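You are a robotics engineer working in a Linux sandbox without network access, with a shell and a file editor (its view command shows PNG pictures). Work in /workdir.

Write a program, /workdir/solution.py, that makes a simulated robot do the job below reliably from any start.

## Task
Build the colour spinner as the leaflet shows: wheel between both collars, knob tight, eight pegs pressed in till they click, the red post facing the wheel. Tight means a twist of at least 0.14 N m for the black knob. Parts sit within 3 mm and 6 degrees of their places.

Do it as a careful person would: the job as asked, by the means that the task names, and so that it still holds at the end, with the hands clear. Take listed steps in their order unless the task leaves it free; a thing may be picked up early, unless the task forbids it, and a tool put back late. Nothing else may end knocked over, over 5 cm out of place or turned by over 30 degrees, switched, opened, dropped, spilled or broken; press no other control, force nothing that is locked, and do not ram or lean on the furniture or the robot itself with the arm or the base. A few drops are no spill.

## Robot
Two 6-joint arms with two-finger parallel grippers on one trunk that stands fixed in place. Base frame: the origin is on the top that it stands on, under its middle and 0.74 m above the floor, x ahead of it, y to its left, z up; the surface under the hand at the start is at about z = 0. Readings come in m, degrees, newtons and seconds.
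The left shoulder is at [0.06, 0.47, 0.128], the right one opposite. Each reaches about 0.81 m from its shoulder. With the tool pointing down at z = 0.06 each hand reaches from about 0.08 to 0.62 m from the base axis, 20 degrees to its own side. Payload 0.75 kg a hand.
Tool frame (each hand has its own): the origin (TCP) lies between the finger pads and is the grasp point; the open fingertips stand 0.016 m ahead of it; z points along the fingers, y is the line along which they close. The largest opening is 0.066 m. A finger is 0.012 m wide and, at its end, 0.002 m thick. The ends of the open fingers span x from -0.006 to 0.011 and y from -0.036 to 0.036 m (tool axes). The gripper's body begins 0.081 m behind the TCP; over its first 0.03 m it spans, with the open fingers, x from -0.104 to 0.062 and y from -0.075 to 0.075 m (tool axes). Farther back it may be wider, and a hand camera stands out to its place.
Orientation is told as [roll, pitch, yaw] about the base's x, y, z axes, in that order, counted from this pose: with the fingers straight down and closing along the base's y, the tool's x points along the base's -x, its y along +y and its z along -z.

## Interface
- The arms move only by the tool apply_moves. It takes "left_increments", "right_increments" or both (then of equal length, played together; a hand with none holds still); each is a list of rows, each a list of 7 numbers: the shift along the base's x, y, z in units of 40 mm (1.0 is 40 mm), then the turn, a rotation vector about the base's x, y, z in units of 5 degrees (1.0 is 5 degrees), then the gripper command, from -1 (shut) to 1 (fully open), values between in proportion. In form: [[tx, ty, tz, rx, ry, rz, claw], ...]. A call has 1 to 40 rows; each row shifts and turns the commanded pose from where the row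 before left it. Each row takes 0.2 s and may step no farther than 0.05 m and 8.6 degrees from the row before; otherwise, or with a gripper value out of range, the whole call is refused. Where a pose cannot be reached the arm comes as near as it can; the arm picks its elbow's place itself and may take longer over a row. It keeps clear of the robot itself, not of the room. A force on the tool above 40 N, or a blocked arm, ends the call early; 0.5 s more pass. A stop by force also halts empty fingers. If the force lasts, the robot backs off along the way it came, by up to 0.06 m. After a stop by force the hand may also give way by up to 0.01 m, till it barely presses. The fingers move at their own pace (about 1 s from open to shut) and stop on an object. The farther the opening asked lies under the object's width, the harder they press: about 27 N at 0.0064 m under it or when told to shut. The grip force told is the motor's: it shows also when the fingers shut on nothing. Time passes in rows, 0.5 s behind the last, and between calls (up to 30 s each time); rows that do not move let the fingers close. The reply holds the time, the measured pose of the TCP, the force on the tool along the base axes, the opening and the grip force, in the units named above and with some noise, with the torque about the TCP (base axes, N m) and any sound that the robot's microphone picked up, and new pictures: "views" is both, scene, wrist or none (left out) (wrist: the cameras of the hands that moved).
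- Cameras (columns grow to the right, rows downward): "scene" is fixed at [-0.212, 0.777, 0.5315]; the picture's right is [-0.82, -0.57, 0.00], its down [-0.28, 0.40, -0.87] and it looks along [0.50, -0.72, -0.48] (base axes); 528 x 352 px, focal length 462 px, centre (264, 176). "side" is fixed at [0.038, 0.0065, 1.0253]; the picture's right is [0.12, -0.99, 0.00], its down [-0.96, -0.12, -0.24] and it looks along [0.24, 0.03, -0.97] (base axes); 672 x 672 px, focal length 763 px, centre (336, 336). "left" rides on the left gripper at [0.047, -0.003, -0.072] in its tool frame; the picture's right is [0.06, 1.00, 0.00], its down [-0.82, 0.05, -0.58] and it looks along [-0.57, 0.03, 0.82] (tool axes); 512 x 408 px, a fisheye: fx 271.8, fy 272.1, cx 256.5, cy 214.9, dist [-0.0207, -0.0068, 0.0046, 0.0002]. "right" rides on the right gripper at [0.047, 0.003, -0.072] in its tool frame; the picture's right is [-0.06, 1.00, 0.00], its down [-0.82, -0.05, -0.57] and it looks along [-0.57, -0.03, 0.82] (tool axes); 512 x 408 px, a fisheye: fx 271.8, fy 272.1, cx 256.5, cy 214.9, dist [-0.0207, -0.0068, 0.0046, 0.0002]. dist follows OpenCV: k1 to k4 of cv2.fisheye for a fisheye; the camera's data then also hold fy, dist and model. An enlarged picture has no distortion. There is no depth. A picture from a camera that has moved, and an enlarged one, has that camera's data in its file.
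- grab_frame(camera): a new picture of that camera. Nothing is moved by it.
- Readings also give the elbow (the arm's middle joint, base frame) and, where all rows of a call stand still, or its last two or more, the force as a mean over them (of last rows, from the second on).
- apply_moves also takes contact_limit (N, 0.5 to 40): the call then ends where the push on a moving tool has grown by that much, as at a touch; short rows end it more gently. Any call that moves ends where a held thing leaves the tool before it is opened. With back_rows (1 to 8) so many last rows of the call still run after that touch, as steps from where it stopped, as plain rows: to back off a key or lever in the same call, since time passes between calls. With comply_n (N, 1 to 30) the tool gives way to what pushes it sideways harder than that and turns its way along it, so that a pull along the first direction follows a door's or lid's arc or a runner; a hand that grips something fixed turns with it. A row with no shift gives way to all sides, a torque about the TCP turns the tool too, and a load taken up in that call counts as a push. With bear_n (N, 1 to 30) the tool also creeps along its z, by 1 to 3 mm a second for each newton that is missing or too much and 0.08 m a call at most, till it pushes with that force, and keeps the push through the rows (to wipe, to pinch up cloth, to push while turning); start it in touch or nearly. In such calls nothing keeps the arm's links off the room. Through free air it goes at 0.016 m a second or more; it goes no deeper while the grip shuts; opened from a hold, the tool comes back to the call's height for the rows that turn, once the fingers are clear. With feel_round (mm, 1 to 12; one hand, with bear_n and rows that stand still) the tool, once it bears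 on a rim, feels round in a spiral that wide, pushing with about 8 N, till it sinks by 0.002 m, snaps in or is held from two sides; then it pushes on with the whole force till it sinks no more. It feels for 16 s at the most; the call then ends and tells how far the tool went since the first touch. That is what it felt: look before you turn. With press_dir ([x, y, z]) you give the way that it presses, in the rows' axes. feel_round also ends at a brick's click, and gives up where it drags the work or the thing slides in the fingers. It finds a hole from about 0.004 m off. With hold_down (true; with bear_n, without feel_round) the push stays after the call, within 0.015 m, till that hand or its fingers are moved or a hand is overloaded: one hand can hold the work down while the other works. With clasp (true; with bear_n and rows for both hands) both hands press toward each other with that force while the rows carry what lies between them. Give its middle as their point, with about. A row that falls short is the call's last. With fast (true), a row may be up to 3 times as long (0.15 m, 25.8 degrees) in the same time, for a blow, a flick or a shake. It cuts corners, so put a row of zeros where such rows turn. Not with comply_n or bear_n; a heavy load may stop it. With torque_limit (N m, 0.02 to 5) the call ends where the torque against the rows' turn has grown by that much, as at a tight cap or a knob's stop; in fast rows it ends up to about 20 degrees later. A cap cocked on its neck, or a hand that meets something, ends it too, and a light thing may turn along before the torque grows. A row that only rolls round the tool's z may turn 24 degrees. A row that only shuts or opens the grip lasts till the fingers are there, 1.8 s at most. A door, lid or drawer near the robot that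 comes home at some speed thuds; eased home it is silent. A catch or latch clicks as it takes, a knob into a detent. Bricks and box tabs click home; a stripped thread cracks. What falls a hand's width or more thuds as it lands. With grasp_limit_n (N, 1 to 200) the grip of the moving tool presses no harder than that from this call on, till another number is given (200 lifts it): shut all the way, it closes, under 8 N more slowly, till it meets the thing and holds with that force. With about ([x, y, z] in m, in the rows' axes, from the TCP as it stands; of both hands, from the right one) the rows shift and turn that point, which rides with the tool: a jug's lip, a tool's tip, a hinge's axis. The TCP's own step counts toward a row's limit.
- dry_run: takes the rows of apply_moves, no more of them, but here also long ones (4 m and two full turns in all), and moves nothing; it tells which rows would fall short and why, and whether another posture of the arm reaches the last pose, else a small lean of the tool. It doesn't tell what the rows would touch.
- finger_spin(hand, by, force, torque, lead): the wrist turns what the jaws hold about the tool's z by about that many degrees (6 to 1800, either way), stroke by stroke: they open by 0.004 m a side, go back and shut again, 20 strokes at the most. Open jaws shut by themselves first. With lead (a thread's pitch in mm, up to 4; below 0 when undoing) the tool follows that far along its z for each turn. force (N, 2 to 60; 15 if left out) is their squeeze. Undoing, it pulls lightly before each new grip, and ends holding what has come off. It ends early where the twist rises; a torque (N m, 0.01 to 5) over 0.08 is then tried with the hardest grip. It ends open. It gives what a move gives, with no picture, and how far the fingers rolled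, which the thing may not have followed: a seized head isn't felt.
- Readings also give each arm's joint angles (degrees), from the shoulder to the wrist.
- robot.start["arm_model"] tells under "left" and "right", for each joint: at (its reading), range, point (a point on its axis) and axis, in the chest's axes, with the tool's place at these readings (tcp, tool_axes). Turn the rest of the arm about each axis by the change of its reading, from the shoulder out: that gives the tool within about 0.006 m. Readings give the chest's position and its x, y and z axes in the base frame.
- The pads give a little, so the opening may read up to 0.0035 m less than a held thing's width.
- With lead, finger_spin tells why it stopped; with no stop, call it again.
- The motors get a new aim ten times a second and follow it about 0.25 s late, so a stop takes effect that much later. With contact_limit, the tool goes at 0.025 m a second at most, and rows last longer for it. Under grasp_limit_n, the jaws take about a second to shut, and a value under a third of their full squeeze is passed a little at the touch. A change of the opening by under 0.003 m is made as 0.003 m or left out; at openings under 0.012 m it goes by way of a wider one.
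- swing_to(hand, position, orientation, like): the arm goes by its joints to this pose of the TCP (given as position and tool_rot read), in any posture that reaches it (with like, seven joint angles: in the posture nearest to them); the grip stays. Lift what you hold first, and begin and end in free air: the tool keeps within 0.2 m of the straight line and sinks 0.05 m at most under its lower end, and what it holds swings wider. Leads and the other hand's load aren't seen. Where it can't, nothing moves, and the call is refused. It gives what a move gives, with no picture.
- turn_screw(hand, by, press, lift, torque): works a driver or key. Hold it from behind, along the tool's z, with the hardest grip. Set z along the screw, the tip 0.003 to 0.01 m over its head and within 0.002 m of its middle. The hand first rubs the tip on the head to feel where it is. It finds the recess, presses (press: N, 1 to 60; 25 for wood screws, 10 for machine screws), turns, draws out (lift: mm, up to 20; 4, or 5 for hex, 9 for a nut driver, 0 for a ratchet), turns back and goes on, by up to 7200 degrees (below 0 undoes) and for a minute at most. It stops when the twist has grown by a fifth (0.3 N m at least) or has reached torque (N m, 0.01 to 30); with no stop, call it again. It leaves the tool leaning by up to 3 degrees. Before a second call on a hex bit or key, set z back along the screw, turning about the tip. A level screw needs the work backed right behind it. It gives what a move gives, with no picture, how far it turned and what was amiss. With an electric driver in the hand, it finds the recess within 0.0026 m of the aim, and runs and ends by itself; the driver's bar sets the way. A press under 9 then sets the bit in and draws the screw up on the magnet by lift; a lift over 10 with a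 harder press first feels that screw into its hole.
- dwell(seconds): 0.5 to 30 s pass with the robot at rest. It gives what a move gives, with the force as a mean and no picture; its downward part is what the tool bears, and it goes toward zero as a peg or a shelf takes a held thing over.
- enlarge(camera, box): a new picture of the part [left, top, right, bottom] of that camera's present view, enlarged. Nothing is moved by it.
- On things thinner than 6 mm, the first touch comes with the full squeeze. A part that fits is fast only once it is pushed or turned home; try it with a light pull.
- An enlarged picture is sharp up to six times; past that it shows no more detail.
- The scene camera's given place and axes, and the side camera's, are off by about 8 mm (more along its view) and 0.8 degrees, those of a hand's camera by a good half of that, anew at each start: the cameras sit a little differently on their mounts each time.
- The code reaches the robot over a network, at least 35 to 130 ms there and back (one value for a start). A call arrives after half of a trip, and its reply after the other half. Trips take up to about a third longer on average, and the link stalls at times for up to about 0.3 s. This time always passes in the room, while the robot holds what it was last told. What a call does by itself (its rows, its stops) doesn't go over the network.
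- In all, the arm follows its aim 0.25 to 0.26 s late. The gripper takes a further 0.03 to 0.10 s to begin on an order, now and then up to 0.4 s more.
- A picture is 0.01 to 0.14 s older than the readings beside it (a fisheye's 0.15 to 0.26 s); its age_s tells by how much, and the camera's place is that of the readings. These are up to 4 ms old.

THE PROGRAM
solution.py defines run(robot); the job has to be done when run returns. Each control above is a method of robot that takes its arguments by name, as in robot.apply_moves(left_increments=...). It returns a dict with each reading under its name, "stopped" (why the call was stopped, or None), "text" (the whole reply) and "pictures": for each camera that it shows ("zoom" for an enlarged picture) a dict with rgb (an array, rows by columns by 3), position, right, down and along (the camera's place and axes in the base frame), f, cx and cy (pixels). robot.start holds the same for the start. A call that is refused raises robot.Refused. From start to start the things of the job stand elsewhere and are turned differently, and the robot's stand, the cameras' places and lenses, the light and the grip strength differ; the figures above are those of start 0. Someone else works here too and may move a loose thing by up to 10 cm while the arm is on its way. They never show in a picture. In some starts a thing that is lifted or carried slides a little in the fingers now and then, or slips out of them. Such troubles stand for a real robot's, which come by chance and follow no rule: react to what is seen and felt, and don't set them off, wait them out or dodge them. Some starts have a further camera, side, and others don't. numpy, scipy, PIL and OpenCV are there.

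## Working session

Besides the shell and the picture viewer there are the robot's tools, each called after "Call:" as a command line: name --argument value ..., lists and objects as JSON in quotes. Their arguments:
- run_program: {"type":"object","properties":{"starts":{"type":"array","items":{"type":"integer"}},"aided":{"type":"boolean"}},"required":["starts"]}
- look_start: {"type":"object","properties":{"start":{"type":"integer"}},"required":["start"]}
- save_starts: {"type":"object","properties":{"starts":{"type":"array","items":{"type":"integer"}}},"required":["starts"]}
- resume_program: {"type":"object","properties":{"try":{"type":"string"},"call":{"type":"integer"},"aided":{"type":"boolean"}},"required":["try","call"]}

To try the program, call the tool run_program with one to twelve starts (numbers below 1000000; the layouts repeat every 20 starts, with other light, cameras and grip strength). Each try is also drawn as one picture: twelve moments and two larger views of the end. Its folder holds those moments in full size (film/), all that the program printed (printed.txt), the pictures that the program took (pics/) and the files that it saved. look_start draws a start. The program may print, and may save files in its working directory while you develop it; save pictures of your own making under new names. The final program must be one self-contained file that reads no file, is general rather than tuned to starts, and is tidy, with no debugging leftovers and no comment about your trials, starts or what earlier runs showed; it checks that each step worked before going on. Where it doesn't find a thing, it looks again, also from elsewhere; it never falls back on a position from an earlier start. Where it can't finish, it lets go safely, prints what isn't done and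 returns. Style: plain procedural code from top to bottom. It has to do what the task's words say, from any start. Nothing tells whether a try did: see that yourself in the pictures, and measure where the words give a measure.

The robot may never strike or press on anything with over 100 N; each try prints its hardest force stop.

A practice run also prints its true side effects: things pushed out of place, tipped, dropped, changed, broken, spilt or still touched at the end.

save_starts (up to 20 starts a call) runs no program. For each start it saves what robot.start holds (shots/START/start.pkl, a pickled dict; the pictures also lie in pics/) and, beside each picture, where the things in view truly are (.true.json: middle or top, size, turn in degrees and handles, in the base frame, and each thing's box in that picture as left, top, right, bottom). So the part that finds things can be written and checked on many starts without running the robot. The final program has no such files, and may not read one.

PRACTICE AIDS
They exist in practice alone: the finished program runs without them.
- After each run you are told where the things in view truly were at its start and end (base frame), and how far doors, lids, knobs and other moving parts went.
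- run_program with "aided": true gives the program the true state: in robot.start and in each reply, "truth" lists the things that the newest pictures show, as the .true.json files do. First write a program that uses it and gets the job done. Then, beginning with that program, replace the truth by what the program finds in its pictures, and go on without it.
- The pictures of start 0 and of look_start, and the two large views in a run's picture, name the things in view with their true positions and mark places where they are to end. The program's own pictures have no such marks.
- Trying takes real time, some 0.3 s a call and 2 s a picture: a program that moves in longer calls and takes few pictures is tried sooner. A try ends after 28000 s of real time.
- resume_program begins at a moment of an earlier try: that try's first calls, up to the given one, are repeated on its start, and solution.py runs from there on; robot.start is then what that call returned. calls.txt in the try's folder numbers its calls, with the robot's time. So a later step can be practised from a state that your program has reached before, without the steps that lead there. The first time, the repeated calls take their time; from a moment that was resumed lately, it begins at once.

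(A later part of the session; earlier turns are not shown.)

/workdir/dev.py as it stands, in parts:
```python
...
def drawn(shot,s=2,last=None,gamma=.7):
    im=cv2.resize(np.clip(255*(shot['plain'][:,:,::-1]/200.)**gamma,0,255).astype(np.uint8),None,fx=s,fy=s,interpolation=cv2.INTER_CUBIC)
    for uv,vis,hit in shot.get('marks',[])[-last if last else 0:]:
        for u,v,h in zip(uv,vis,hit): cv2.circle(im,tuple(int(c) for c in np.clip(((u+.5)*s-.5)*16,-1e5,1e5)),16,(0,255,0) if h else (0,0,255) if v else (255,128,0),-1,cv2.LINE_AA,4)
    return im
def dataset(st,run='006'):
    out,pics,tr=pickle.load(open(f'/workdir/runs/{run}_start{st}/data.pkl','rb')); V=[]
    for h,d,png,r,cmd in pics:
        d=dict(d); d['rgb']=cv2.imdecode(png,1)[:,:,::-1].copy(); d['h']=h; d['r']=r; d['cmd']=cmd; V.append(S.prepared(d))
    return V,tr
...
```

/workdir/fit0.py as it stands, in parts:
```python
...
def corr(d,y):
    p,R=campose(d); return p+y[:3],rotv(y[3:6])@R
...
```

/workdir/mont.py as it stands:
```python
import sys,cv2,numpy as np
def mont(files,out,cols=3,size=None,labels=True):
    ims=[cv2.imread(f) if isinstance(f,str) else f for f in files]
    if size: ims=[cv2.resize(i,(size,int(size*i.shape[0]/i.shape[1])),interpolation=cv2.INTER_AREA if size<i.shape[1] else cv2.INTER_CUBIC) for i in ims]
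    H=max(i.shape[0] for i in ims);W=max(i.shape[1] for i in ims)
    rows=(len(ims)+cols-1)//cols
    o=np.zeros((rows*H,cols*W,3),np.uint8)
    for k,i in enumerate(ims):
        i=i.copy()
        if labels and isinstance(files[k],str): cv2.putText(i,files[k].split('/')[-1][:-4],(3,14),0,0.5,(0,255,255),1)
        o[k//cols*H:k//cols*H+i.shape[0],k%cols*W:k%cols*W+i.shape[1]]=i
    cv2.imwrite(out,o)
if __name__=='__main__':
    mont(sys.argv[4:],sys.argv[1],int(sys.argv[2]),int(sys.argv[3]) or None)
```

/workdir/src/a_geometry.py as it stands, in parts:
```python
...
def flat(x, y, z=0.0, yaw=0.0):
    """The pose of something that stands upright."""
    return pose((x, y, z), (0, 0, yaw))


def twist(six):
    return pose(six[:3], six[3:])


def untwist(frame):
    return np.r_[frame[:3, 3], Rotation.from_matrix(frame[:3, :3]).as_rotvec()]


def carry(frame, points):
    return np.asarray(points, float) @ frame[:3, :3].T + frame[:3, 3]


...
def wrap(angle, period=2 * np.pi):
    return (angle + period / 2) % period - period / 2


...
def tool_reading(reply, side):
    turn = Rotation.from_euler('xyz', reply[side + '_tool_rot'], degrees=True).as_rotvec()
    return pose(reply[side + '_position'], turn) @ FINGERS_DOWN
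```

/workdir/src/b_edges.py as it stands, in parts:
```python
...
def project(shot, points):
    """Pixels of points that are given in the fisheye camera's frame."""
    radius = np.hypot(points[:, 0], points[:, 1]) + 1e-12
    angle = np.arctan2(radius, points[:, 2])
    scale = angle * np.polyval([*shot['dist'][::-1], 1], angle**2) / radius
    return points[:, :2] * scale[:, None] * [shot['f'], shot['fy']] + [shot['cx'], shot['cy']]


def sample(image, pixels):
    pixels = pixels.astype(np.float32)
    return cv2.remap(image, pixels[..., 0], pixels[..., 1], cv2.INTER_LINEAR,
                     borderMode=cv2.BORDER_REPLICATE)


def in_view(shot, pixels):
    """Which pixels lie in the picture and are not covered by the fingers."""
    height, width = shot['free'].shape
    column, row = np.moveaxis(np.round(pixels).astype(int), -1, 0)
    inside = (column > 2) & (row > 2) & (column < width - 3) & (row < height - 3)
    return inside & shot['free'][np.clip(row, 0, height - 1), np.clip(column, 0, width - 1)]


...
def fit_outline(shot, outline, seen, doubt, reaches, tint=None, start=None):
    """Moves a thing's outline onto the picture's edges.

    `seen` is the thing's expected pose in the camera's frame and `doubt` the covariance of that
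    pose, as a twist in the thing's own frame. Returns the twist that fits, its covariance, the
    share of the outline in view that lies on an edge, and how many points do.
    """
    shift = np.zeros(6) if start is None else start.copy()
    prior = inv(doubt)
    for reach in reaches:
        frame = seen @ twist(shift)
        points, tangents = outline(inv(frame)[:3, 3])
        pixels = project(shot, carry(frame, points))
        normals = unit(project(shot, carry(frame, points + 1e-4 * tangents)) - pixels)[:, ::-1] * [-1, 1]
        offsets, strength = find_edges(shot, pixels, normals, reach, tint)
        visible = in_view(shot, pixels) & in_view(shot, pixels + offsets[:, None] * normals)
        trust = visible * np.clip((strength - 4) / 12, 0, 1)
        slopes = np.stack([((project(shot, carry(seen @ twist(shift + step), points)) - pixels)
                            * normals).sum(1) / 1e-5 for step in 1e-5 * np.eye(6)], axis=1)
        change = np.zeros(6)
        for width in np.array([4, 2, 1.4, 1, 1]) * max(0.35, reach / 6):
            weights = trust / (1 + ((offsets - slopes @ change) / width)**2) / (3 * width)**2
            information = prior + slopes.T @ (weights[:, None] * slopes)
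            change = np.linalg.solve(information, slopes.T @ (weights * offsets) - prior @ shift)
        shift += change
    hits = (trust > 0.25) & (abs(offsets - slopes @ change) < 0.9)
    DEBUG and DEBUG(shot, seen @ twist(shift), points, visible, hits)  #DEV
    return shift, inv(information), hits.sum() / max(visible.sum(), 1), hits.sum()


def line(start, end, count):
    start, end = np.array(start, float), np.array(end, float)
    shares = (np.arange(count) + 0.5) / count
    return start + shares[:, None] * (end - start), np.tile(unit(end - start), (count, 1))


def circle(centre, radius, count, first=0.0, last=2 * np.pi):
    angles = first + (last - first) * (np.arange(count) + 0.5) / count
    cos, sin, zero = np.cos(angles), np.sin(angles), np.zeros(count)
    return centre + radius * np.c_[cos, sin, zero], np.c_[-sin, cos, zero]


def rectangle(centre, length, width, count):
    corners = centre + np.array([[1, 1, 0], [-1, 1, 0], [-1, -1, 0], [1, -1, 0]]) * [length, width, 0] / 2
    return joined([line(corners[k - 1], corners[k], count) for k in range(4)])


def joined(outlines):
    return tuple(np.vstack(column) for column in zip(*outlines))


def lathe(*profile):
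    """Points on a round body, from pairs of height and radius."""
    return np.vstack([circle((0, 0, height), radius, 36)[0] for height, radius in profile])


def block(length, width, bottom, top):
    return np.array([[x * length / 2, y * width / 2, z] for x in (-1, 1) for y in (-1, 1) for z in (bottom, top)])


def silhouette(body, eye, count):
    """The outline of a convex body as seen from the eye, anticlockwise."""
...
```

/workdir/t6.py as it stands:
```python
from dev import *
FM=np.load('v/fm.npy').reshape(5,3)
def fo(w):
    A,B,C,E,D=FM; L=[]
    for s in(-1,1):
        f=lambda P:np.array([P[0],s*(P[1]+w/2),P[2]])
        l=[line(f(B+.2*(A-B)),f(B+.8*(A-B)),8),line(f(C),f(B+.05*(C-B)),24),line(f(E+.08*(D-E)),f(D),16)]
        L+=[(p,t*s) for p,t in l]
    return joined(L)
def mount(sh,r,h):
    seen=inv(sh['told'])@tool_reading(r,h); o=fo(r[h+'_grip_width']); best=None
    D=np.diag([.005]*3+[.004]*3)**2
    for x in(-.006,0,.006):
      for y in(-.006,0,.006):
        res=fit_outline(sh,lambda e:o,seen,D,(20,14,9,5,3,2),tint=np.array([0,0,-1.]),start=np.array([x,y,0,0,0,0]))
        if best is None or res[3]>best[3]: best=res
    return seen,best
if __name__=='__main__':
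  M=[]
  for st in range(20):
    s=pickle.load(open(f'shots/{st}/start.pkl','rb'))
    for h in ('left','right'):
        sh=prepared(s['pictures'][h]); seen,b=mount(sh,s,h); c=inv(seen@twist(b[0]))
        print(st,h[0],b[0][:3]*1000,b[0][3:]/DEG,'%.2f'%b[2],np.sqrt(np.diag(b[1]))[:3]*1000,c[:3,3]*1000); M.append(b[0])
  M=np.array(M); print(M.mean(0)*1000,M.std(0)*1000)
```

```bash
cd /workdir && sed -i 's/else start.copy()/else np.array(start, float)/' src/b_edges.py && time python3 t6.py
```

```text
0 l [ 0.14 -5.65  0.25] [-0.1  -0.04  0.03] 0.36 [0.29 0.29 0.94] [ 46.28   2.19 -72.12]
0 r [-0.04 -1.4  -0.96] [ 0.04 -0.03  0.01] 0.60 [0.12 0.13 0.39] [ 46.91   3.27 -69.57]
1 l [-0.21 -4.66  2.07] [ 0.03  0.   -0.01] 0.48 [0.21 0.2  0.58] [ 48.4    2.5  -73.67]
1 r [ 0.92 -0.84 -2.25] [ 0.08  0.06 -0.04] 0.42 [0.17 0.15 0.52] [ 46.92   4.53 -68.32]
2 l [-1.1   1.67 -2.96] [-0.02  0.01  0.03] 0.41 [0.21 0.19 0.56] [ 49.59  -5.22 -68.94]
2 r [-1.12 -2.8  -1.5 ] [-0.12 -0.07  0.  ] 0.48 [0.17 0.17 0.55] [ 49.23   5.91 -69.05]
3 l [ 3.08  5.12 -2.76] [ 0.01  0.01 -0.  ] 0.25 [0.24 0.23 0.76] [ 45.4   -9.09 -68.65]
3 r [3.65 4.78 0.88] [-0.02  0.04 -0.02] 0.43 [0.22 0.22 0.64] [ 45.    -2.44 -71.12]
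4 l [ 5.57 -6.44 -0.3 ] [ 0.1   0.09 -0.05] 0.50 [0.14 0.17 0.48] [ 41.     4.16 -71.12]
4 r [-1.36  1.06  0.65] [ 0.01 -0.   -0.01] 0.30 [0.9  0.65 2.62] [ 48.29   1.83 -71.27]
5 l [ 3.94  9.36 -5.59] [-0.02  0.    0.03] 0.34 [0.2  0.25 0.62] [ 42.74 -11.29 -66.21]
5 r [-2.85 -6.64 -1.82] [-0.    0.04  0.02] 0.41 [0.18 0.14 0.54] [ 49.37  10.01 -68.74]
6 l [ 2.45 -5.82 -0.25] [-0.01 -0.    0.02] 0.40 [0.18 0.18 0.61] [ 44.36   4.49 -71.37]
6 r [-1.2  -1.51  0.03] [ 0.14  0.11 -0.06] 0.43 [0.24 0.22 0.63] [ 47.87   4.67 -70.24]
7 l [ 8.19  5.25 -2.39] [-0.02  0.01 -0.03] 0.59 [0.12 0.13 0.43] [ 40.2   -7.49 -69.2 ]
7 r [1.62 0.88 0.51] [ 0.02 -0.   -0.03] 0.54 [0.13 0.14 0.45] [ 46.14   2.72 -71.09]
8 l [9.38 1.47 2.82] [-0.07  0.03  0.03] 0.52 [0.15 0.14 0.46] [ 39.04  -3.85 -74.6 ]
8 r [ 2.16  2.66 -2.26] [-0.2  -0.04  0.07] 0.70 [0.11 0.13 0.36] [ 45.92   1.17 -68.25]
9 l [ 4.68  6.78 -3.98] [-0.1   0.03  0.08] 0.44 [0.18 0.22 0.53] [ 41.77 -10.21 -67.52]
9 r [-0.17  0.   -2.88] [-0.05  0.08 -0.15] 1.00 [0.08 0.08 0.2 ] [ 47.31   2.22 -67.51]
10 l [ 0.72 -1.35  1.22] [ 0.11 -0.06 -0.05] 0.33 [0.29 0.24 1.16] [ 45.89  -2.63 -73.29]
10 r [ 6.66  3.49 -2.68] [ 0.02  0.01 -0.02] 0.39 [0.16 0.17 0.49] [ 40.67  -1.5  -67.99]
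11 l [2.14 2.03 2.68] [ 0.    0.02 -0.04] 0.44 [0.21 0.13 0.34] [ 45.67  -6.4  -74.29]
11 r [ 0.44  2.05 -0.16] [-0.03 -0.04  0.02] 0.48 [0.34 0.3  0.9 ] [ 47.7    0.33 -70.06]
12 l [-0.06  2.59  1.01] [-0.    0.    0.01] 0.35 [0.33 0.31 0.86] [ 47.02  -6.75 -72.45]
12 r [ 2.27  9.27 -5.32] [ 0.   -0.01  0.03] 0.42 [0.2  0.15 0.41] [ 45.26  -7.45 -65.14]
13 l [-2.41  6.57 -0.75] [ 0.02 -0.   -0.05] 0.20 [0.33 0.2  0.79] [ 51.35  -9.23 -70.91]
13 r [4.44 3.45 0.59] [ 0.03 -0.03 -0.01] 0.48 [0.18 0.19 0.59] [ 43.93  -0.08 -71.31]
14 l [-0.65  0.43 -2.18] [ 0.01 -0.    0.  ] 0.39 [0.33 0.22 0.71] [ 47.05  -3.92 -69.27]
14 r [ 3.15  0.38 -2.49] [-0.08 -0.09  0.04] 0.46 [0.15 0.15 0.46] [ 43.73   1.93 -68.15]
15 l [ 6.6   7.78 -0.77] [ 0.02 -0.01 -0.  ] 0.45 [0.15 0.17 0.5 ] [ 41.47  -9.86 -71.02]
15 r [4.1  2.33 3.17] [-0.02 -0.   -0.02] 0.43 [0.23 0.23 0.78] [ 43.5    1.32 -73.94]
16 l [ 3.74 -3.19  1.61] [-0.02  0.01  0.03] 0.46 [0.16 0.15 0.52] [ 44.24  -0.66 -73.33]
16 r [-2.06  0.69 -1.47] [-0.02  0.    0.01] 0.10 [0.46 0.31 0.89] [ 50.8    1.45 -69.01]
17 l [ 0.03 -3.18  1.79] [-0.14 -0.04  0.12] 0.40 [0.17 0.15 0.56] [ 46.5   -1.22 -73.48]
17 r [2.44 0.33 0.28] [ 0.02 -0.02 -0.01] 0.31 [0.65 0.49 1.63] [ 45.48   1.14 -70.54]
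18 l [ 6.28  6.89 -0.42] [ 0.04 -0.05 -0.05] 0.41 [0.18 0.22 0.61] [ 42.27 -10.16 -71.23]
18 r [-0.04 -3.34 -1.78] [ 0.03  0.04 -0.02] 0.41 [0.19 0.15 0.55] [ 48.47   5.96 -68.59]
19 l [ 5.03 -4.67  1.53] [0.01 0.01 0.05] 0.47 [0.17 0.18 0.56] [ 42.08   2.78 -73.22]
19 r [ 1.91 -1.28  4.14] [0.01 0.02 0.03] 0.56 [0.2  0.2  0.58] [ 45.11   4.42 -74.95]
[ 2.06  0.86 -0.57 -0.12  0.03  0.  ] [2.95 4.24 2.2  1.13 0.71 0.78]
real	0m3.146s
user	0m3.063s
sys	0m0.147s
```

```bash
cd /workdir && sed -i 's/(p,t\*s)/(p,-t*s)/' t6.py && time python3 t6.py
```

```text
0 l [ 0.67  0.51 -1.36] [-0.24 -0.01  0.22] 0.95 [0.09 0.09 0.24] [ 45.79  -3.95 -70.5 ]
0 r [-3.96  1.07  7.61] [-0.04 -0.01 -0.08] 1.00 [0.09 0.08 0.23] [ 50.86   0.98 -78.11]
1 l [0.58 0.85 5.1 ] [ 0.11 -0.09 -0.12] 0.97 [0.09 0.08 0.23] [ 47.49  -3.03 -76.77]
1 r [ 7.31  2.95 -5.21] [ 0.16  0.08 -0.24] 0.99 [0.07 0.08 0.2 ] [ 40.56   0.78 -65.34]
2 l [-0.36 -3.87  0.61] [-0.02  0.05  0.13] 0.98 [0.09 0.08 0.22] [ 48.9    0.23 -72.47]
2 r [-4.48 -5.33  4.4 ] [-0.18 -0.14  0.14] 1.00 [0.1  0.09 0.27] [ 52.51   8.4  -75.  ]
3 l [ 8.11 -4.33 -1.2 ] [ 0.17  0.17 -0.26] 0.99 [0.08 0.09 0.25] [ 40.56   0.34 -70.1 ]
3 r [ 7.21 -3.22 -3.08] [0.02 0.14 0.04] 1.00 [0.07 0.08 0.2 ] [ 41.55   5.46 -67.1 ]
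4 l [ 6.18 -0.47  2.68] [ 0.19  0.12 -0.14] 0.98 [0.08 0.09 0.26] [ 40.45  -1.88 -74.07]
4 r [ 5.05 -2.31 -3.97] [0.07 0.12 0.07] 0.99 [0.07 0.08 0.2 ] [ 42.03   5.06 -66.57]
5 l [  3.13   2.64 -10.08] [-0.09  0.03  0.19] 1.00 [0.07 0.08 0.18] [ 43.57  -4.61 -61.72]
5 r [ 6.22 -1.06 -1.52] [0.05 0.04 0.07] 1.00 [0.07 0.08 0.2 ] [ 40.3    4.34 -69.05]
6 l [-0.82 -1.21 -4.24] [ 0.03 -0.09  0.19] 1.00 [0.09 0.09 0.21] [ 47.53  -0.31 -67.45]
6 r [ 0.46 -0.32 -3.05] [ 0.19  0.16 -0.3 ] 1.00 [0.09 0.09 0.24] [ 46.25   3.62 -67.13]
7 l [3.16 2.6  1.95] [-0.02  0.02 -0.14] 0.98 [0.08 0.08 0.22] [ 45.26  -4.73 -73.52]
7 r [-3.14 -1.76  0.68] [ 0.11 -0.1  -0.06] 1.00 [0.09 0.08 0.22] [ 50.77   5.28 -71.36]
8 l [0.59 6.75 0.57] [-0.14  0.11  0.23] 1.00 [0.09 0.08 0.24] [ 47.89  -9.21 -72.29]
8 r [-1.46  0.19  5.29] [-0.29  0.03  0.36] 1.00 [0.09 0.09 0.26] [ 49.66   3.53 -75.72]
9 l [-3.46  5.57 -3.84] [-0.12 -0.05  0.2 ] 1.00 [0.09 0.08 0.21] [ 49.8   -9.09 -67.72]
9 r [-0.17  0.   -2.87] [-0.04  0.08 -0.14] 1.00 [0.08 0.08 0.2 ] [ 47.32   2.21 -67.52]
10 l [ 3.72 -3.06  2.18] [ 0.34  0.02 -0.14] 0.94 [0.09 0.1  0.28] [ 43.    -1.15 -74.19]
10 r [ 5.82 -1.83 -3.53] [ 0.14  0.1  -0.26] 0.94 [0.09 0.09 0.22] [ 41.59   3.85 -67.08]
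11 l [ 6.77 -1.26 -4.35] [-0.11  0.14  0.22] 0.99 [0.07 0.08 0.2 ] [ 41.16  -3.17 -67.18]
11 r [ 3.96  4.45 -7.65] [ 0.03 -0.19 -0.09] 1.00 [0.08 0.08 0.18] [ 44.02  -2.05 -62.69]
12 l [ 3.2  -5.44 -1.16] [0.04 0.   0.28] 1.00 [0.09 0.09 0.22] [ 43.77   1.02 -70.28]
12 r [ 1.96  3.84 -0.15] [-0.16  0.03 -0.1 ] 0.98 [0.08 0.08 0.22] [ 45.62  -1.73 -70.29]
13 l [10.58  1.53  2.73] [ 0.1   0.05 -0.06] 0.47 [0.2  0.19 0.7 ] [ 38.42  -4.31 -74.35]
13 r [ 2.65 -0.9   2.68] [ 0.16 -0.03 -0.06] 1.00 [0.08 0.08 0.22] [ 45.72   4.16 -73.41]
14 l [  3.41   2.95 -10.13] [-0.11 -0.1  -0.  ] 0.96 [0.07 0.08 0.18] [ 42.9   -6.3  -61.41]
14 r [-1.6  -2.24 -2.88] [-0.23 -0.07 -0.01] 1.00 [0.09 0.09 0.23] [ 48.5    4.76 -67.74]
15 l [ 3.11  3.02 -3.62] [ 0.11 -0.04  0.  ] 0.97 [0.08 0.08 0.21] [ 44.92  -5.21 -68.19]
15 r [ 3.71 -2.81  0.28] [-0.19 -0.06  0.  ] 1.00 [0.08 0.08 0.21] [ 43.83   6.66 -71.08]
16 l [-1.62 -5.89  0.87] [ 0.1  -0.13  0.05] 1.00 [0.09 0.09 0.23] [ 49.43   1.87 -72.71]
16 r [10.86  4.46 -2.95] [-0.04 -0.07 -0.31] 1.00 [0.08 0.08 0.2 ] [ 37.8   -2.08 -67.58]
17 l [ 4.6  -0.3  -5.85] [-0.07 -0.07  0.28] 0.97 [0.08 0.08 0.19] [ 41.88  -4.31 -65.86]
17 r [ 3.33 -5.09  2.55] [ 0.04 -0.11  0.02] 1.00 [0.08 0.08 0.21] [ 44.48   6.51 -72.88]
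18 l [10.29 -3.58 -6.34] [ 0.27 -0.01 -0.02] 1.00 [0.07 0.08 0.22] [ 38.3    0.02 -65.29]
18 r [ 2.88 -2.08  2.15] [ 0.03  0.02 -0.01] 0.99 [0.08 0.08 0.21] [ 45.54   4.7  -72.52]
19 l [ 6.14  3.02 -7.9 ] [-0.09  0.12  0.24] 1.00 [0.07 0.08 0.2 ] [ 41.06  -4.93 -63.71]
19 r [ 4.88  1.37 -3.45] [-0.21  0.08  0.11] 1.00 [0.07 0.08 0.2 ] [ 42.21   1.97 -67.29]
[ 2.99 -0.26 -1.45  0.03  0.15  0.22] [3.9  3.18 4.1  2.55 1.59 2.99]
real	0m3.414s
user	0m3.255s
sys	0m0.143s
```

```bash
cd /workdir && cat > src/c_shapes.py <<'E'


# ---------------------------------------------------------------- shapes
# Each thing's frame lies in the middle of the face that it stands on, with z up.

BOARD_SIZE, BOARD_TOP = (0.22, 0.17), 0.014
PEG_PLACES = [np.array([x, y, BOARD_TOP]) for x in (0.0675, 0.0225, -0.0225, -0.0675) for y in (-0.058, -0.010)]
POST_PLACE = np.array([-0.087, 0.050, BOARD_TOP])

BASE_SIZE, BASE_TOP = (0.23, 0.19), 0.022
SPINDLE = np.array([-0.02, 0, 0])
SOCKET = np.array([0.09, 0, BASE_TOP])
STUD_TIP = 0.091

WHEEL_RADIUS, DISC, HUB_RADIUS, HUB_TOP = 0.085, 0.0105, 0.016, 0.032
HOLE_RING, HOLE_RADIUS, SECTOR_RADIUS = 0.0693, 0.00345, 0.063
SECTORS = np.array([(40, 80, 190), (215, 210, 205), (45, 135, 65), (215, 115, 40),
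                    (115, 55, 160), (45, 45, 45), (175, 35, 35), (215, 180, 35)], float)
TRAY_FLOOR = 0.006

PEG_BODY = lathe((0, 0.0065), (0.0165, 0.0065), (0.018, 0.0057), (0.0194, 0.0035), (0.02, 0.0005))
STUD = lathe((0.078, 0.005), (0.080, 0.004), (0.090, 0.003), (0.091, 0.002)) + SPINDLE

# A finger's edges at no opening: along the inner face, across the tip, along the back.
FINGER = np.array([[-22.9, 6.2, -45], [-0.6, 0, 16], [7.4, 0, 16], [9.2, 1.86, 16], [14.3, 13.4, -10]]) / 1000


def finger_outline(opening):
    edges = []
    for sign in (-1, 1):
        root, low, high, corner, back = (FINGER + [0, opening / 2, 0]) * [1, sign, 1]
        for start, end, count, trim in ((root, low, 24, 0.05), (low, high, 8, 0.2), (corner, back, 16, 0.08)):
            points, tangents = line(start + trim * (end - start), end - trim * (end - start), count)
            edges.append((points, -sign * tangents))
    return joined(edges)


def finger_patches(opening):
    """Polygons in the tool's frame that cover the two fingers as the hand's camera sees them."""
    corners = np.array([[-31, 8, -68], *(FINGER * 1000), [20, 13, -20], [27, 32, -25], [20, 70, -68]]) / 1000
    rim = joined([line(corners[k - 1], corners[k], 12) for k in range(len(corners))])[0]
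    return [(rim + [0, opening / 2, 0]) * [1, sign, 1] for sign in (-1, 1)]


def board_outline(eye):
    return silhouette(block(*BOARD_SIZE, 0, BOARD_TOP), eye, 140)


def pegs_outline(eye):
    return joined([board_outline(eye)] + [silhouette(PEG_BODY + place, eye, 16) for place in PEG_PLACES])


def base_outline(eye):
    return rectangle(BASE_TOP * UP, *BASE_SIZE, 40)


def base_details(eye):
    return joined([base_outline(eye), rectangle(SOCKET, 0.0175, 0.0175, 5), silhouette(STUD, eye, 24)])


def hole(number):
    return np.array([HOLE_RING * np.cos(number * 45 * DEG), HOLE_RING * np.sin(number * 45 * DEG), DISC])


def wheel_outline(eye):
    arcs = [circle(DISC * UP, SECTOR_RADIUS, 8, (45 * k + 4) * DEG, (45 * k + 41) * DEG) for k in range(8)]
    return joined(arcs + [circle(DISC * UP, WHEEL_RADIUS, 50)])


def wheel_details(eye):
    return joined([wheel_outline(eye)] + [circle(hole(k), HOLE_RADIUS, 8) for k in range(8)])


def slab_pattern(size, tint):
    """What a rectangle that stands out by this tint looks like from above."""
    def pattern(x, y):
        depth = np.minimum(size[0] / 2 - abs(x), size[1] / 2 - abs(y))
        return (np.clip(depth / 0.006, -1, 1) * (abs(depth) < 0.018))[..., None] * tint, abs(depth) < 0.018
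    return pattern


def wheel_pattern(x, y):
    red, green, blue = np.log(SECTORS[(np.arctan2(y, x) // (45 * DEG)).astype(int) % 8]).transpose(2, 0, 1)
    return (np.dstack([blue - red, red + blue - 2 * green, 0 * red]),
            (np.hypot(x, y) > 0.025) & (np.hypot(x, y) < SECTOR_RADIUS))


TEAL, WALNUT = np.array([1.0, 0, 0]), np.array([0, 2.0, 0])
BIG = {
    'board': dict(pattern=slab_pattern(BOARD_SIZE, TEAL), face=BOARD_TOP, tint=TEAL,
                  outline=board_outline, details=pegs_outline),
    'base': dict(pattern=slab_pattern(BASE_SIZE, WALNUT), face=BASE_TOP, tint=WALNUT,
                 outline=base_outline, details=base_details),
    'wheel': dict(pattern=wheel_pattern, face=DISC, tint=None,
                  outline=wheel_outline, details=wheel_details),
}


def top_view(shot, height, centre, half, pitch):
    """Where the points of a level square fall in the picture, and the points themselves."""
    ticks = np.arange(-round(half / pitch), round(half / pitch) + 1) * pitch
    points = np.stack([*np.meshgrid(centre[0] + ticks, centre[1] + ticks),
                       np.full((len(ticks),) * 2, height)], axis=-1)
    return project(shot, carry(inv(shot['camera']), points.reshape(-1, 3))).reshape(len(ticks), -1, 2), points


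def search(shot, name, floor, centre, half):
    """The likeliest poses of the board, the base or the wheel near a point, best first."""
    pitch, size = 0.004, 0.172
    pixels, points = top_view(shot, floor + BIG[name]['face'], centre, half + size, pitch)
    valid = np.float32(in_view(shot, pixels))[..., None]
    view = sample(shot['tints'], pixels)
    if name != 'wheel':
        usual = np.median(view[valid[..., 0] > 0], axis=0)
        view = np.clip(view, usual - [0.2, 0.2, 1], usual + [0.8, 0.3, 1]).astype(np.float32)
    filled = cv2.GaussianBlur(view * valid, (0, 0), 4) / (cv2.GaussianBlur(valid, (0, 0), 4)[..., None] + 1e-9)
    view = np.where(valid > 0, view, filled)
    margin = round(size / pitch)
    x, y = np.meshgrid(*[np.arange(-margin, margin + 1) * pitch] * 2)
    yaws, scores = np.arange(0, 360, 6) * DEG, []
    for yaw in yaws:
        values, area = BIG[name]['pattern'](x * np.cos(yaw) + y * np.sin(yaw), y * np.cos(yaw) - x * np.sin(yaw))
        template = np.float32((values - values[area].mean(0)) * area[..., None])
        scores.append(cv2.matchTemplate(view, template, cv2.TM_CCORR))
    scores, found = np.array(scores), []
    for _ in range(4):
        k, row, column = np.unravel_index(np.argmax(scores), scores.shape)
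        found.append(flat(*points[row + margin, column + margin, :2], floor, yaws[k]))
        scores[abs(wrap(yaws - yaws[k])) < 20 * DEG, max(row - 6, 0):row + 7, max(column - 6, 0):column + 7] = -np.inf
    return found
E
cat > t7.py <<'E'
from dev import *
def mount(sh):
    r,h=sh['r'],sh['h']; seen=inv(sh['told'])@tool_reading(r,h); o=finger_outline(r[h+'_grip_width'])
    D=np.diag([.005]*3+[.004]*3)**2
    b=max((fit_outline(sh,lambda e:o,seen,D,(20,14,9,5,3,2),tint=np.array([0,0,-1.]),start=np.array([x,y,0,0,0,0])) for x in(-.006,0,.006) for y in(-.006,0,.006)),key=lambda b:b[3])
    sh['marks']=[]; return inv(seen@twist(b[0])),b[2]
def setup(sh,M,corr):
    r,h=sh['r'],sh['h']; sh['tool']=tool_reading(r,h); sh['camera']=sh['tool']@corr@M
    m=np.zeros(sh['free'].shape,np.uint8)
    for p in finger_patches(r[h+'_grip_width']): cv2.fillPoly(m,[np.int32(project(sh,carry(inv(M),p)))],1)
    sh['free']&=cv2.dilate(m,np.ones((7,7)))==0
def fitbig(sh,name,W,sp,sr,so=.008,reaches=(20,14,9,5)):
    seen=inv(sh['camera'])@W
    H=np.array([untwist(inv(seen)@twist(e)@seen)/1e-5 for e in 1e-5*np.eye(6)]).T
    D=H@np.diag([sp]*3+[sr]*3)**2@H.T+np.diag([so,so,1e-4,1e-4,1e-4,so*6])**2
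    B=BIG[name]
    a=fit_outline(sh,B['outline'],seen,D,reaches,B['tint'])
    a=fit_outline(sh,B['details'],seen,D,(4,3,2,2),None,a[0])
    return seen@twist(a[0]),a
def truth(tr):
    W={}
    for t in tr:
        if 'yaw' in t: W.setdefault(t['name'],np.r_[t['centre'][:2],t['yaw']*DEG])
    if 'peg board' not in W: return None
    return {'board':flat(*W['peg board'][:2],0,W['peg board'][2]),'base':flat(*W['spindle base'][:2],0,W['spindle base'][2]),'wheel':flat(*W['colour wheel'][:2],TRAY_FLOOR,W['colour wheel'][2]+135*DEG-45*DEG)}
if __name__=='__main__':
  I=[]
  for st in map(int,sys.argv[1:]):
    V,tr=dataset(st); W=truth(tr)
    M={h:max((mount(V[i]) for i in ii),key=lambda m:m[1])[0] for h,ii in(('right',(0,1)),('left',(13,18)))}
    for i,name in((0,'board'),(18,'base'),(13,'wheel'),(9,'base')):
        sh=V[i]; setup(sh,M[sh['h']],np.eye(4))
        C=search(sh,name,TRAY_FLOOR*(name=='wheel'),sh['tool'][:2,3],.2)
        F=[fitbig(sh,name,c,.006,.05) for c in C]; k=int(np.argmax([f[1][3] for f in F]))
        e=untwist(inv(W[name])@C[k]) if W else np.zeros(6)
        print(st,i,name,k,e[:2]*1000,'%.0f'%(e[5]/DEG),[(round(float(f[1][2]),2),int(f[1][3])) for f in F])
        sh['marks']=sh['marks'][8*k+7:8*k+8]; im=drawn(sh); im[cv2.resize(np.uint8(~sh['free']),None,fx=2,fy=2)>0]//=2; I.append(im)
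  mont(I[:12],'v/a.png',4,500)
E
time python3 t7.py 0 1 2 3 5 6 9 10 13 16
```

```text
0 0 board 0 [ 10.8 -25. ] -0 [(0.92, 247), (0.4, 106), (0.17, 38), (0.33, 57)]
0 18 base 1 [-10.42   5.86] -3 [(0.72, 140), (0.78, 151), (0.41, 77), (0.4, 75)]
0 13 wheel 0 [ 1.23 11.43] -9 [(1.0, 178), (0.71, 126), (0.68, 121), (0.25, 39)]
0 9 base 1 [ 16.59 -14.65] 3 [(0.62, 104), (0.67, 110), (0.42, 69), (0.46, 76)]
1 0 board 2 [34.6 -0.2] -1 [(0.91, 235), (0.61, 157), (0.91, 236), (0.62, 160)]
1 18 base 0 [-15.24  -3.97] -5 [(0.73, 108), (0.75, 103), (0.43, 61), (0.52, 64)]
1 13 wheel 0 [6.37 6.65] -5 [(0.98, 175), (0.72, 128), (0.63, 112), (0.22, 27)]
1 9 base 1 [ 0.3  -4.23] 175 [(0.68, 123), (0.69, 125), (0.47, 84), (0.48, 86)]
2 0 board 0 [-13.1  -3.3] -0 [(0.94, 248), (0.54, 144), (0.94, 248), (0.53, 141)]
2 18 base 1 [11.65  6.46] 1 [(0.69, 116), (0.82, 135), (0.44, 80), (0.62, 112)]
2 13 wheel 0 [-0.53 -9.61] 1 [(1.0, 178), (0.71, 127), (0.7, 125), (0.22, 37)]
2 9 base 1 [  0.61 -13.4 ] 1 [(0.72, 131), (0.79, 143), (0.48, 79), (0.43, 80)]
3 0 board 0 [4.01 0.09] -3 [(0.96, 251), (0.6, 156), (0.96, 251), (0.61, 158)]
3 18 base 0 [-12.28  -9.45] 176 [(0.73, 125), (0.7, 120), (0.5, 62), (0.42, 60)]
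3 13 wheel 0 [-12.9    1.26] 0 [(1.0, 178), (0.72, 128), (0.74, 132), (0.18, 31)]
3 9 base 1 [1.8 2.3] -4 [(0.75, 118), (0.79, 123), (0.64, 96), (0.66, 99)]
5 0 board 1 [  0.31 -20.75] -1 [(0.43, 97), (0.91, 204), (0.31, 67), (0.67, 99)]
5 18 base 0 [4.9  0.23] -1 [(0.74, 101), (0.59, 88), (0.74, 101), (0.55, 81)]
5 13 wheel 0 [-2.67 -2.95] -3 [(0.97, 172), (0.67, 119), (0.65, 116), (0.15, 25)]
5 9 base 0 [15.08  3.13] -1 [(0.76, 132), (0.75, 129), (0.53, 79), (0.49, 70)]
6 0 board 0 [15.6  7.6] -0 [(0.96, 249), (0.53, 139), (0.95, 247), (0.43, 111)]
6 18 base 0 [-11.37  -3.97] -0 [(0.79, 136), (0.74, 128), (0.73, 126), (0.74, 126)]
6 13 wheel 0 [3.24 9.98] -1 [(1.0, 178), (0.72, 128), (0.67, 120), (0.28, 50)]
6 9 base 0 [-11.28   8.12] -0 [(0.78, 152), (0.69, 136), (0.37, 69), (0.39, 74)]
9 0 board 0 [ -9.7 -11.5] -0 [(0.93, 245), (0.51, 134), (0.92, 243), (0.52, 137)]
9 18 base 0 [ -1.54 -17.01] 1 [(0.73, 121), (0.72, 121), (0.54, 69), (0.58, 86)]
9 13 wheel 0 [-7.04  9.62] 0 [(1.0, 178), (0.66, 117), (0.7, 125), (0.25, 40)]
9 9 base 0 [ 8.7  -9.31] -5 [(0.74, 144), (0.72, 141), (0.52, 95), (0.58, 100)]
10 0 board 0 [0. 0.] 0 [(0.9, 236), (0.59, 154), (0.62, 96), (0.34, 74)]
10 18 base 1 [0. 0.] 0 [(0.64, 102), (0.76, 123), (0.65, 80), (0.51, 74)]
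10 13 wheel 0 [0. 0.] 0 [(1.0, 178), (0.7, 125), (0.67, 119), (0.18, 28)]
10 9 base 1 [0. 0.] 0 [(0.74, 116), (0.76, 125), (0.51, 85), (0.51, 89)]
13 0 board 1 [-3.5  3. ] 6 [(0.56, 145), (0.93, 242), (0.35, 80), (0.4, 88)]
13 18 base 1 [-1.88  2.34] -4 [(0.7, 112), (0.77, 122), (0.61, 75), (0.5, 72)]
13 13 wheel 0 [1.9  6.99] -1 [(1.0, 178), (0.72, 128), (0.7, 125), (0.24, 40)]
13 9 base 1 [-1.91  0.33] 8 [(0.72, 123), (0.77, 132), (0.62, 113), (0.57, 103)]
16 0 board 0 [7.7 3.9] -0 [(0.93, 241), (0.52, 136), (0.93, 240), (0.47, 122)]
16 18 base 1 [-9.28 -5.07] 2 [(0.7, 133), (0.75, 143), (0.51, 78), (0.62, 83)]
16 13 wheel 0 [-8.86 -0.07] 4 [(1.0, 178), (0.69, 123), (0.68, 121), (0.21, 38)]
16 9 base 1 [11.18  2.13] 2 [(0.7, 114), (0.75, 120), (0.49, 83), (0.53, 90)]
real	0m22.830s
user	0m21.380s
sys	0m0.722s
```

View /workdir/v/a.png

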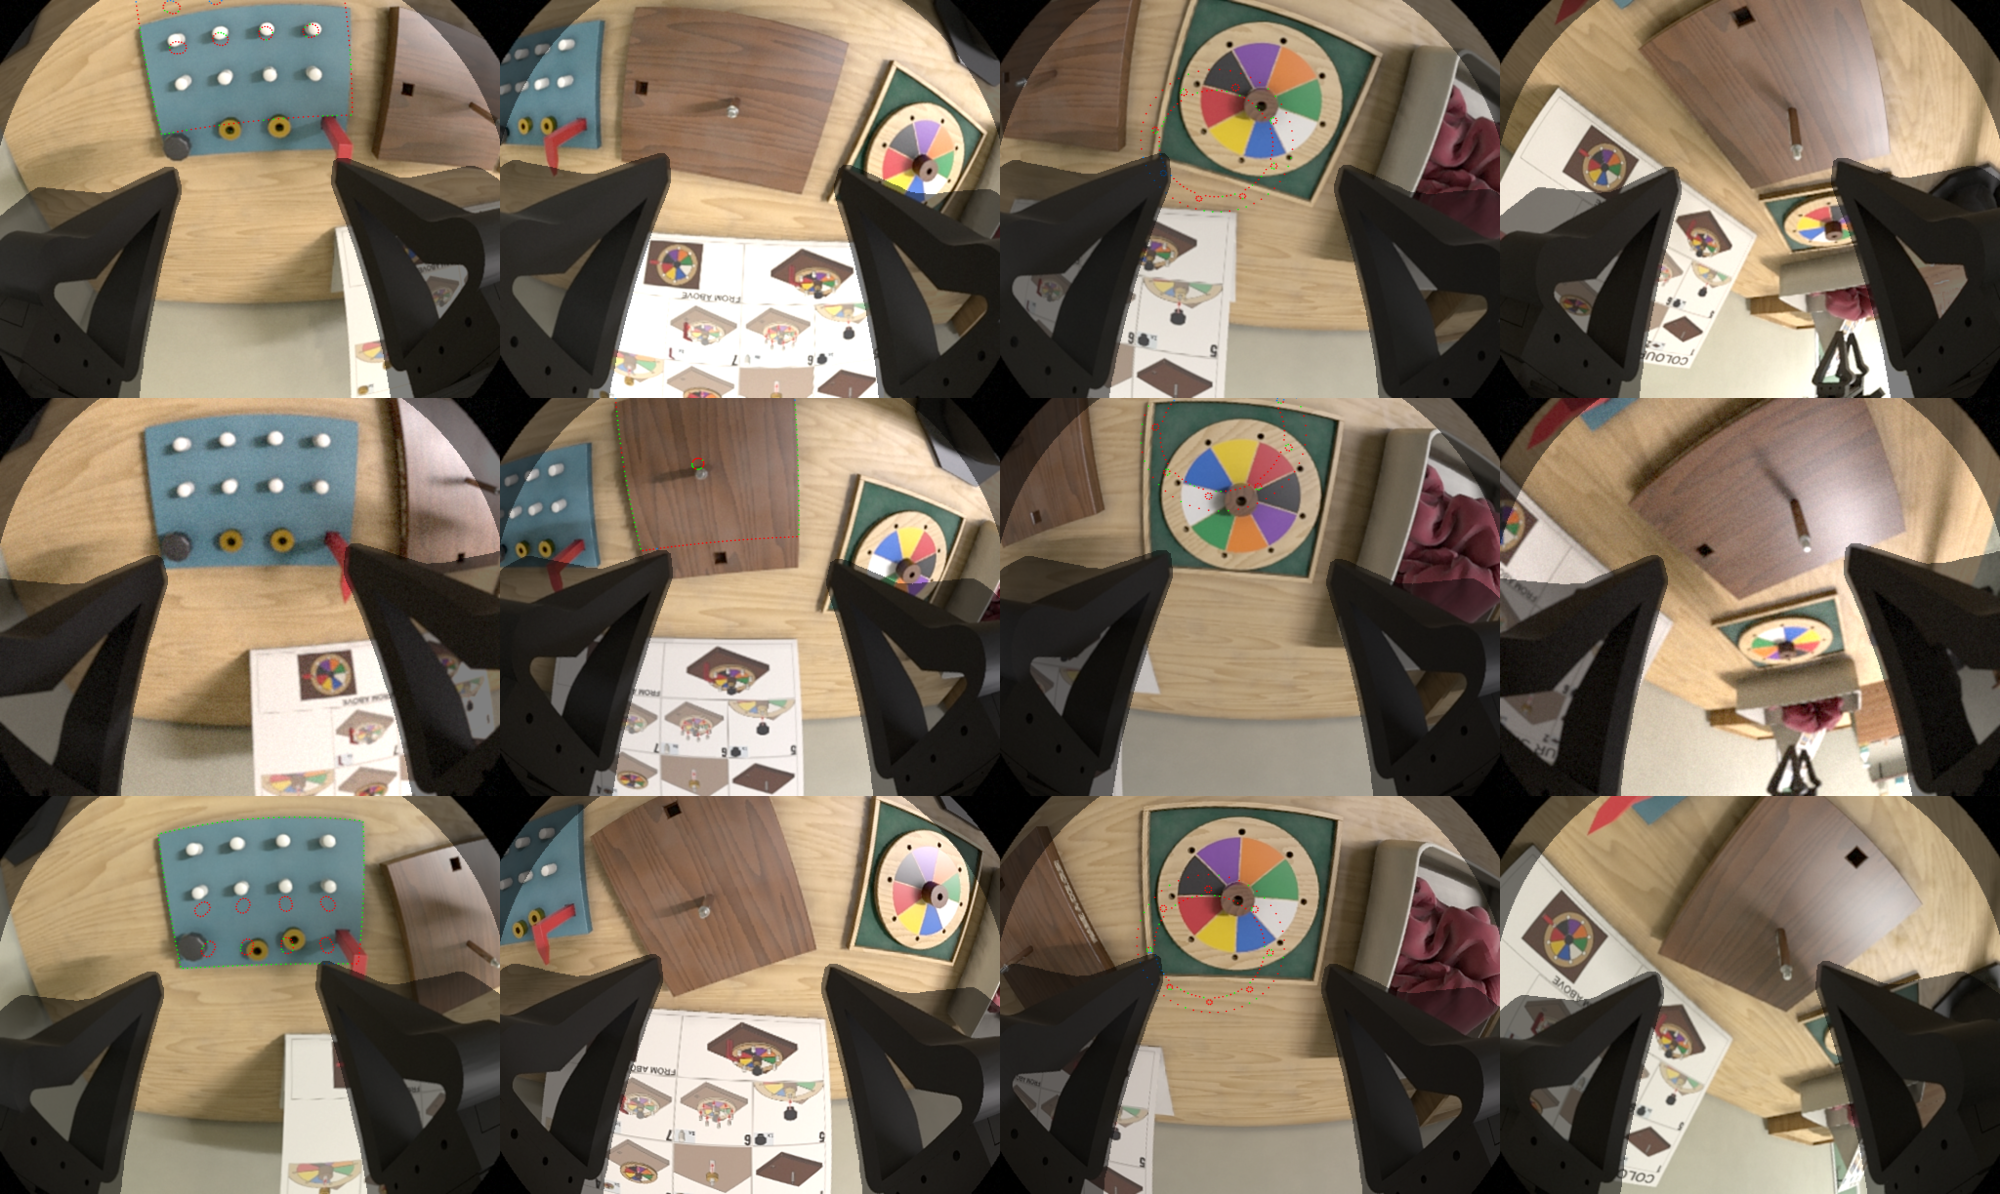

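```bash
cd /workdir && cat > t8.py <<'E'
from t7 import *
I=[]
for st,i in ((0,18),(0,9),(2,19),(9,10)):
    V,tr=dataset(st); W=truth(tr)
    M={h:max((mount(V[i]) for i in ii),key=lambda m:m[1])[0] for h,ii in(('right',(0,1)),('left',(13,18)))}
    sh=V[i]; setup(sh,M[sh['h']],np.eye(4))
    C=search(sh,'base',0,sh['tool'][:2,3],.2); c=min(C,key=lambda c:abs(untwist(inv(W['base'])@c)[5]))
    f=fitbig(sh,'base',c,.006,.05); I.append(drawn(sh,3,1)[:700,300:1300])
mont(I,'v/a.png',2,1000)
g=V[0]['rgb'].max(2); yy,xx=np.indices(g.shape); r=np.hypot(xx-256.5,yy-214.9)
print([(k,int(np.percentile(g[(r>=k)&(r<k+2)&(yy<150)],20))) for k in range(270,310,2)])
E
python3 t8.py
```

```text
[(270, 130), (272, 129), (274, 127), (276, 126), (278, 124), (280, 120), (282, 118), (284, 116), (286, 108), (288, 66), (290, 37), (292, 35), (294, 34), (296, 2), (298, 0), (300, 0), (302, 0), (304, 0), (306, 0), (308, 0)]
```

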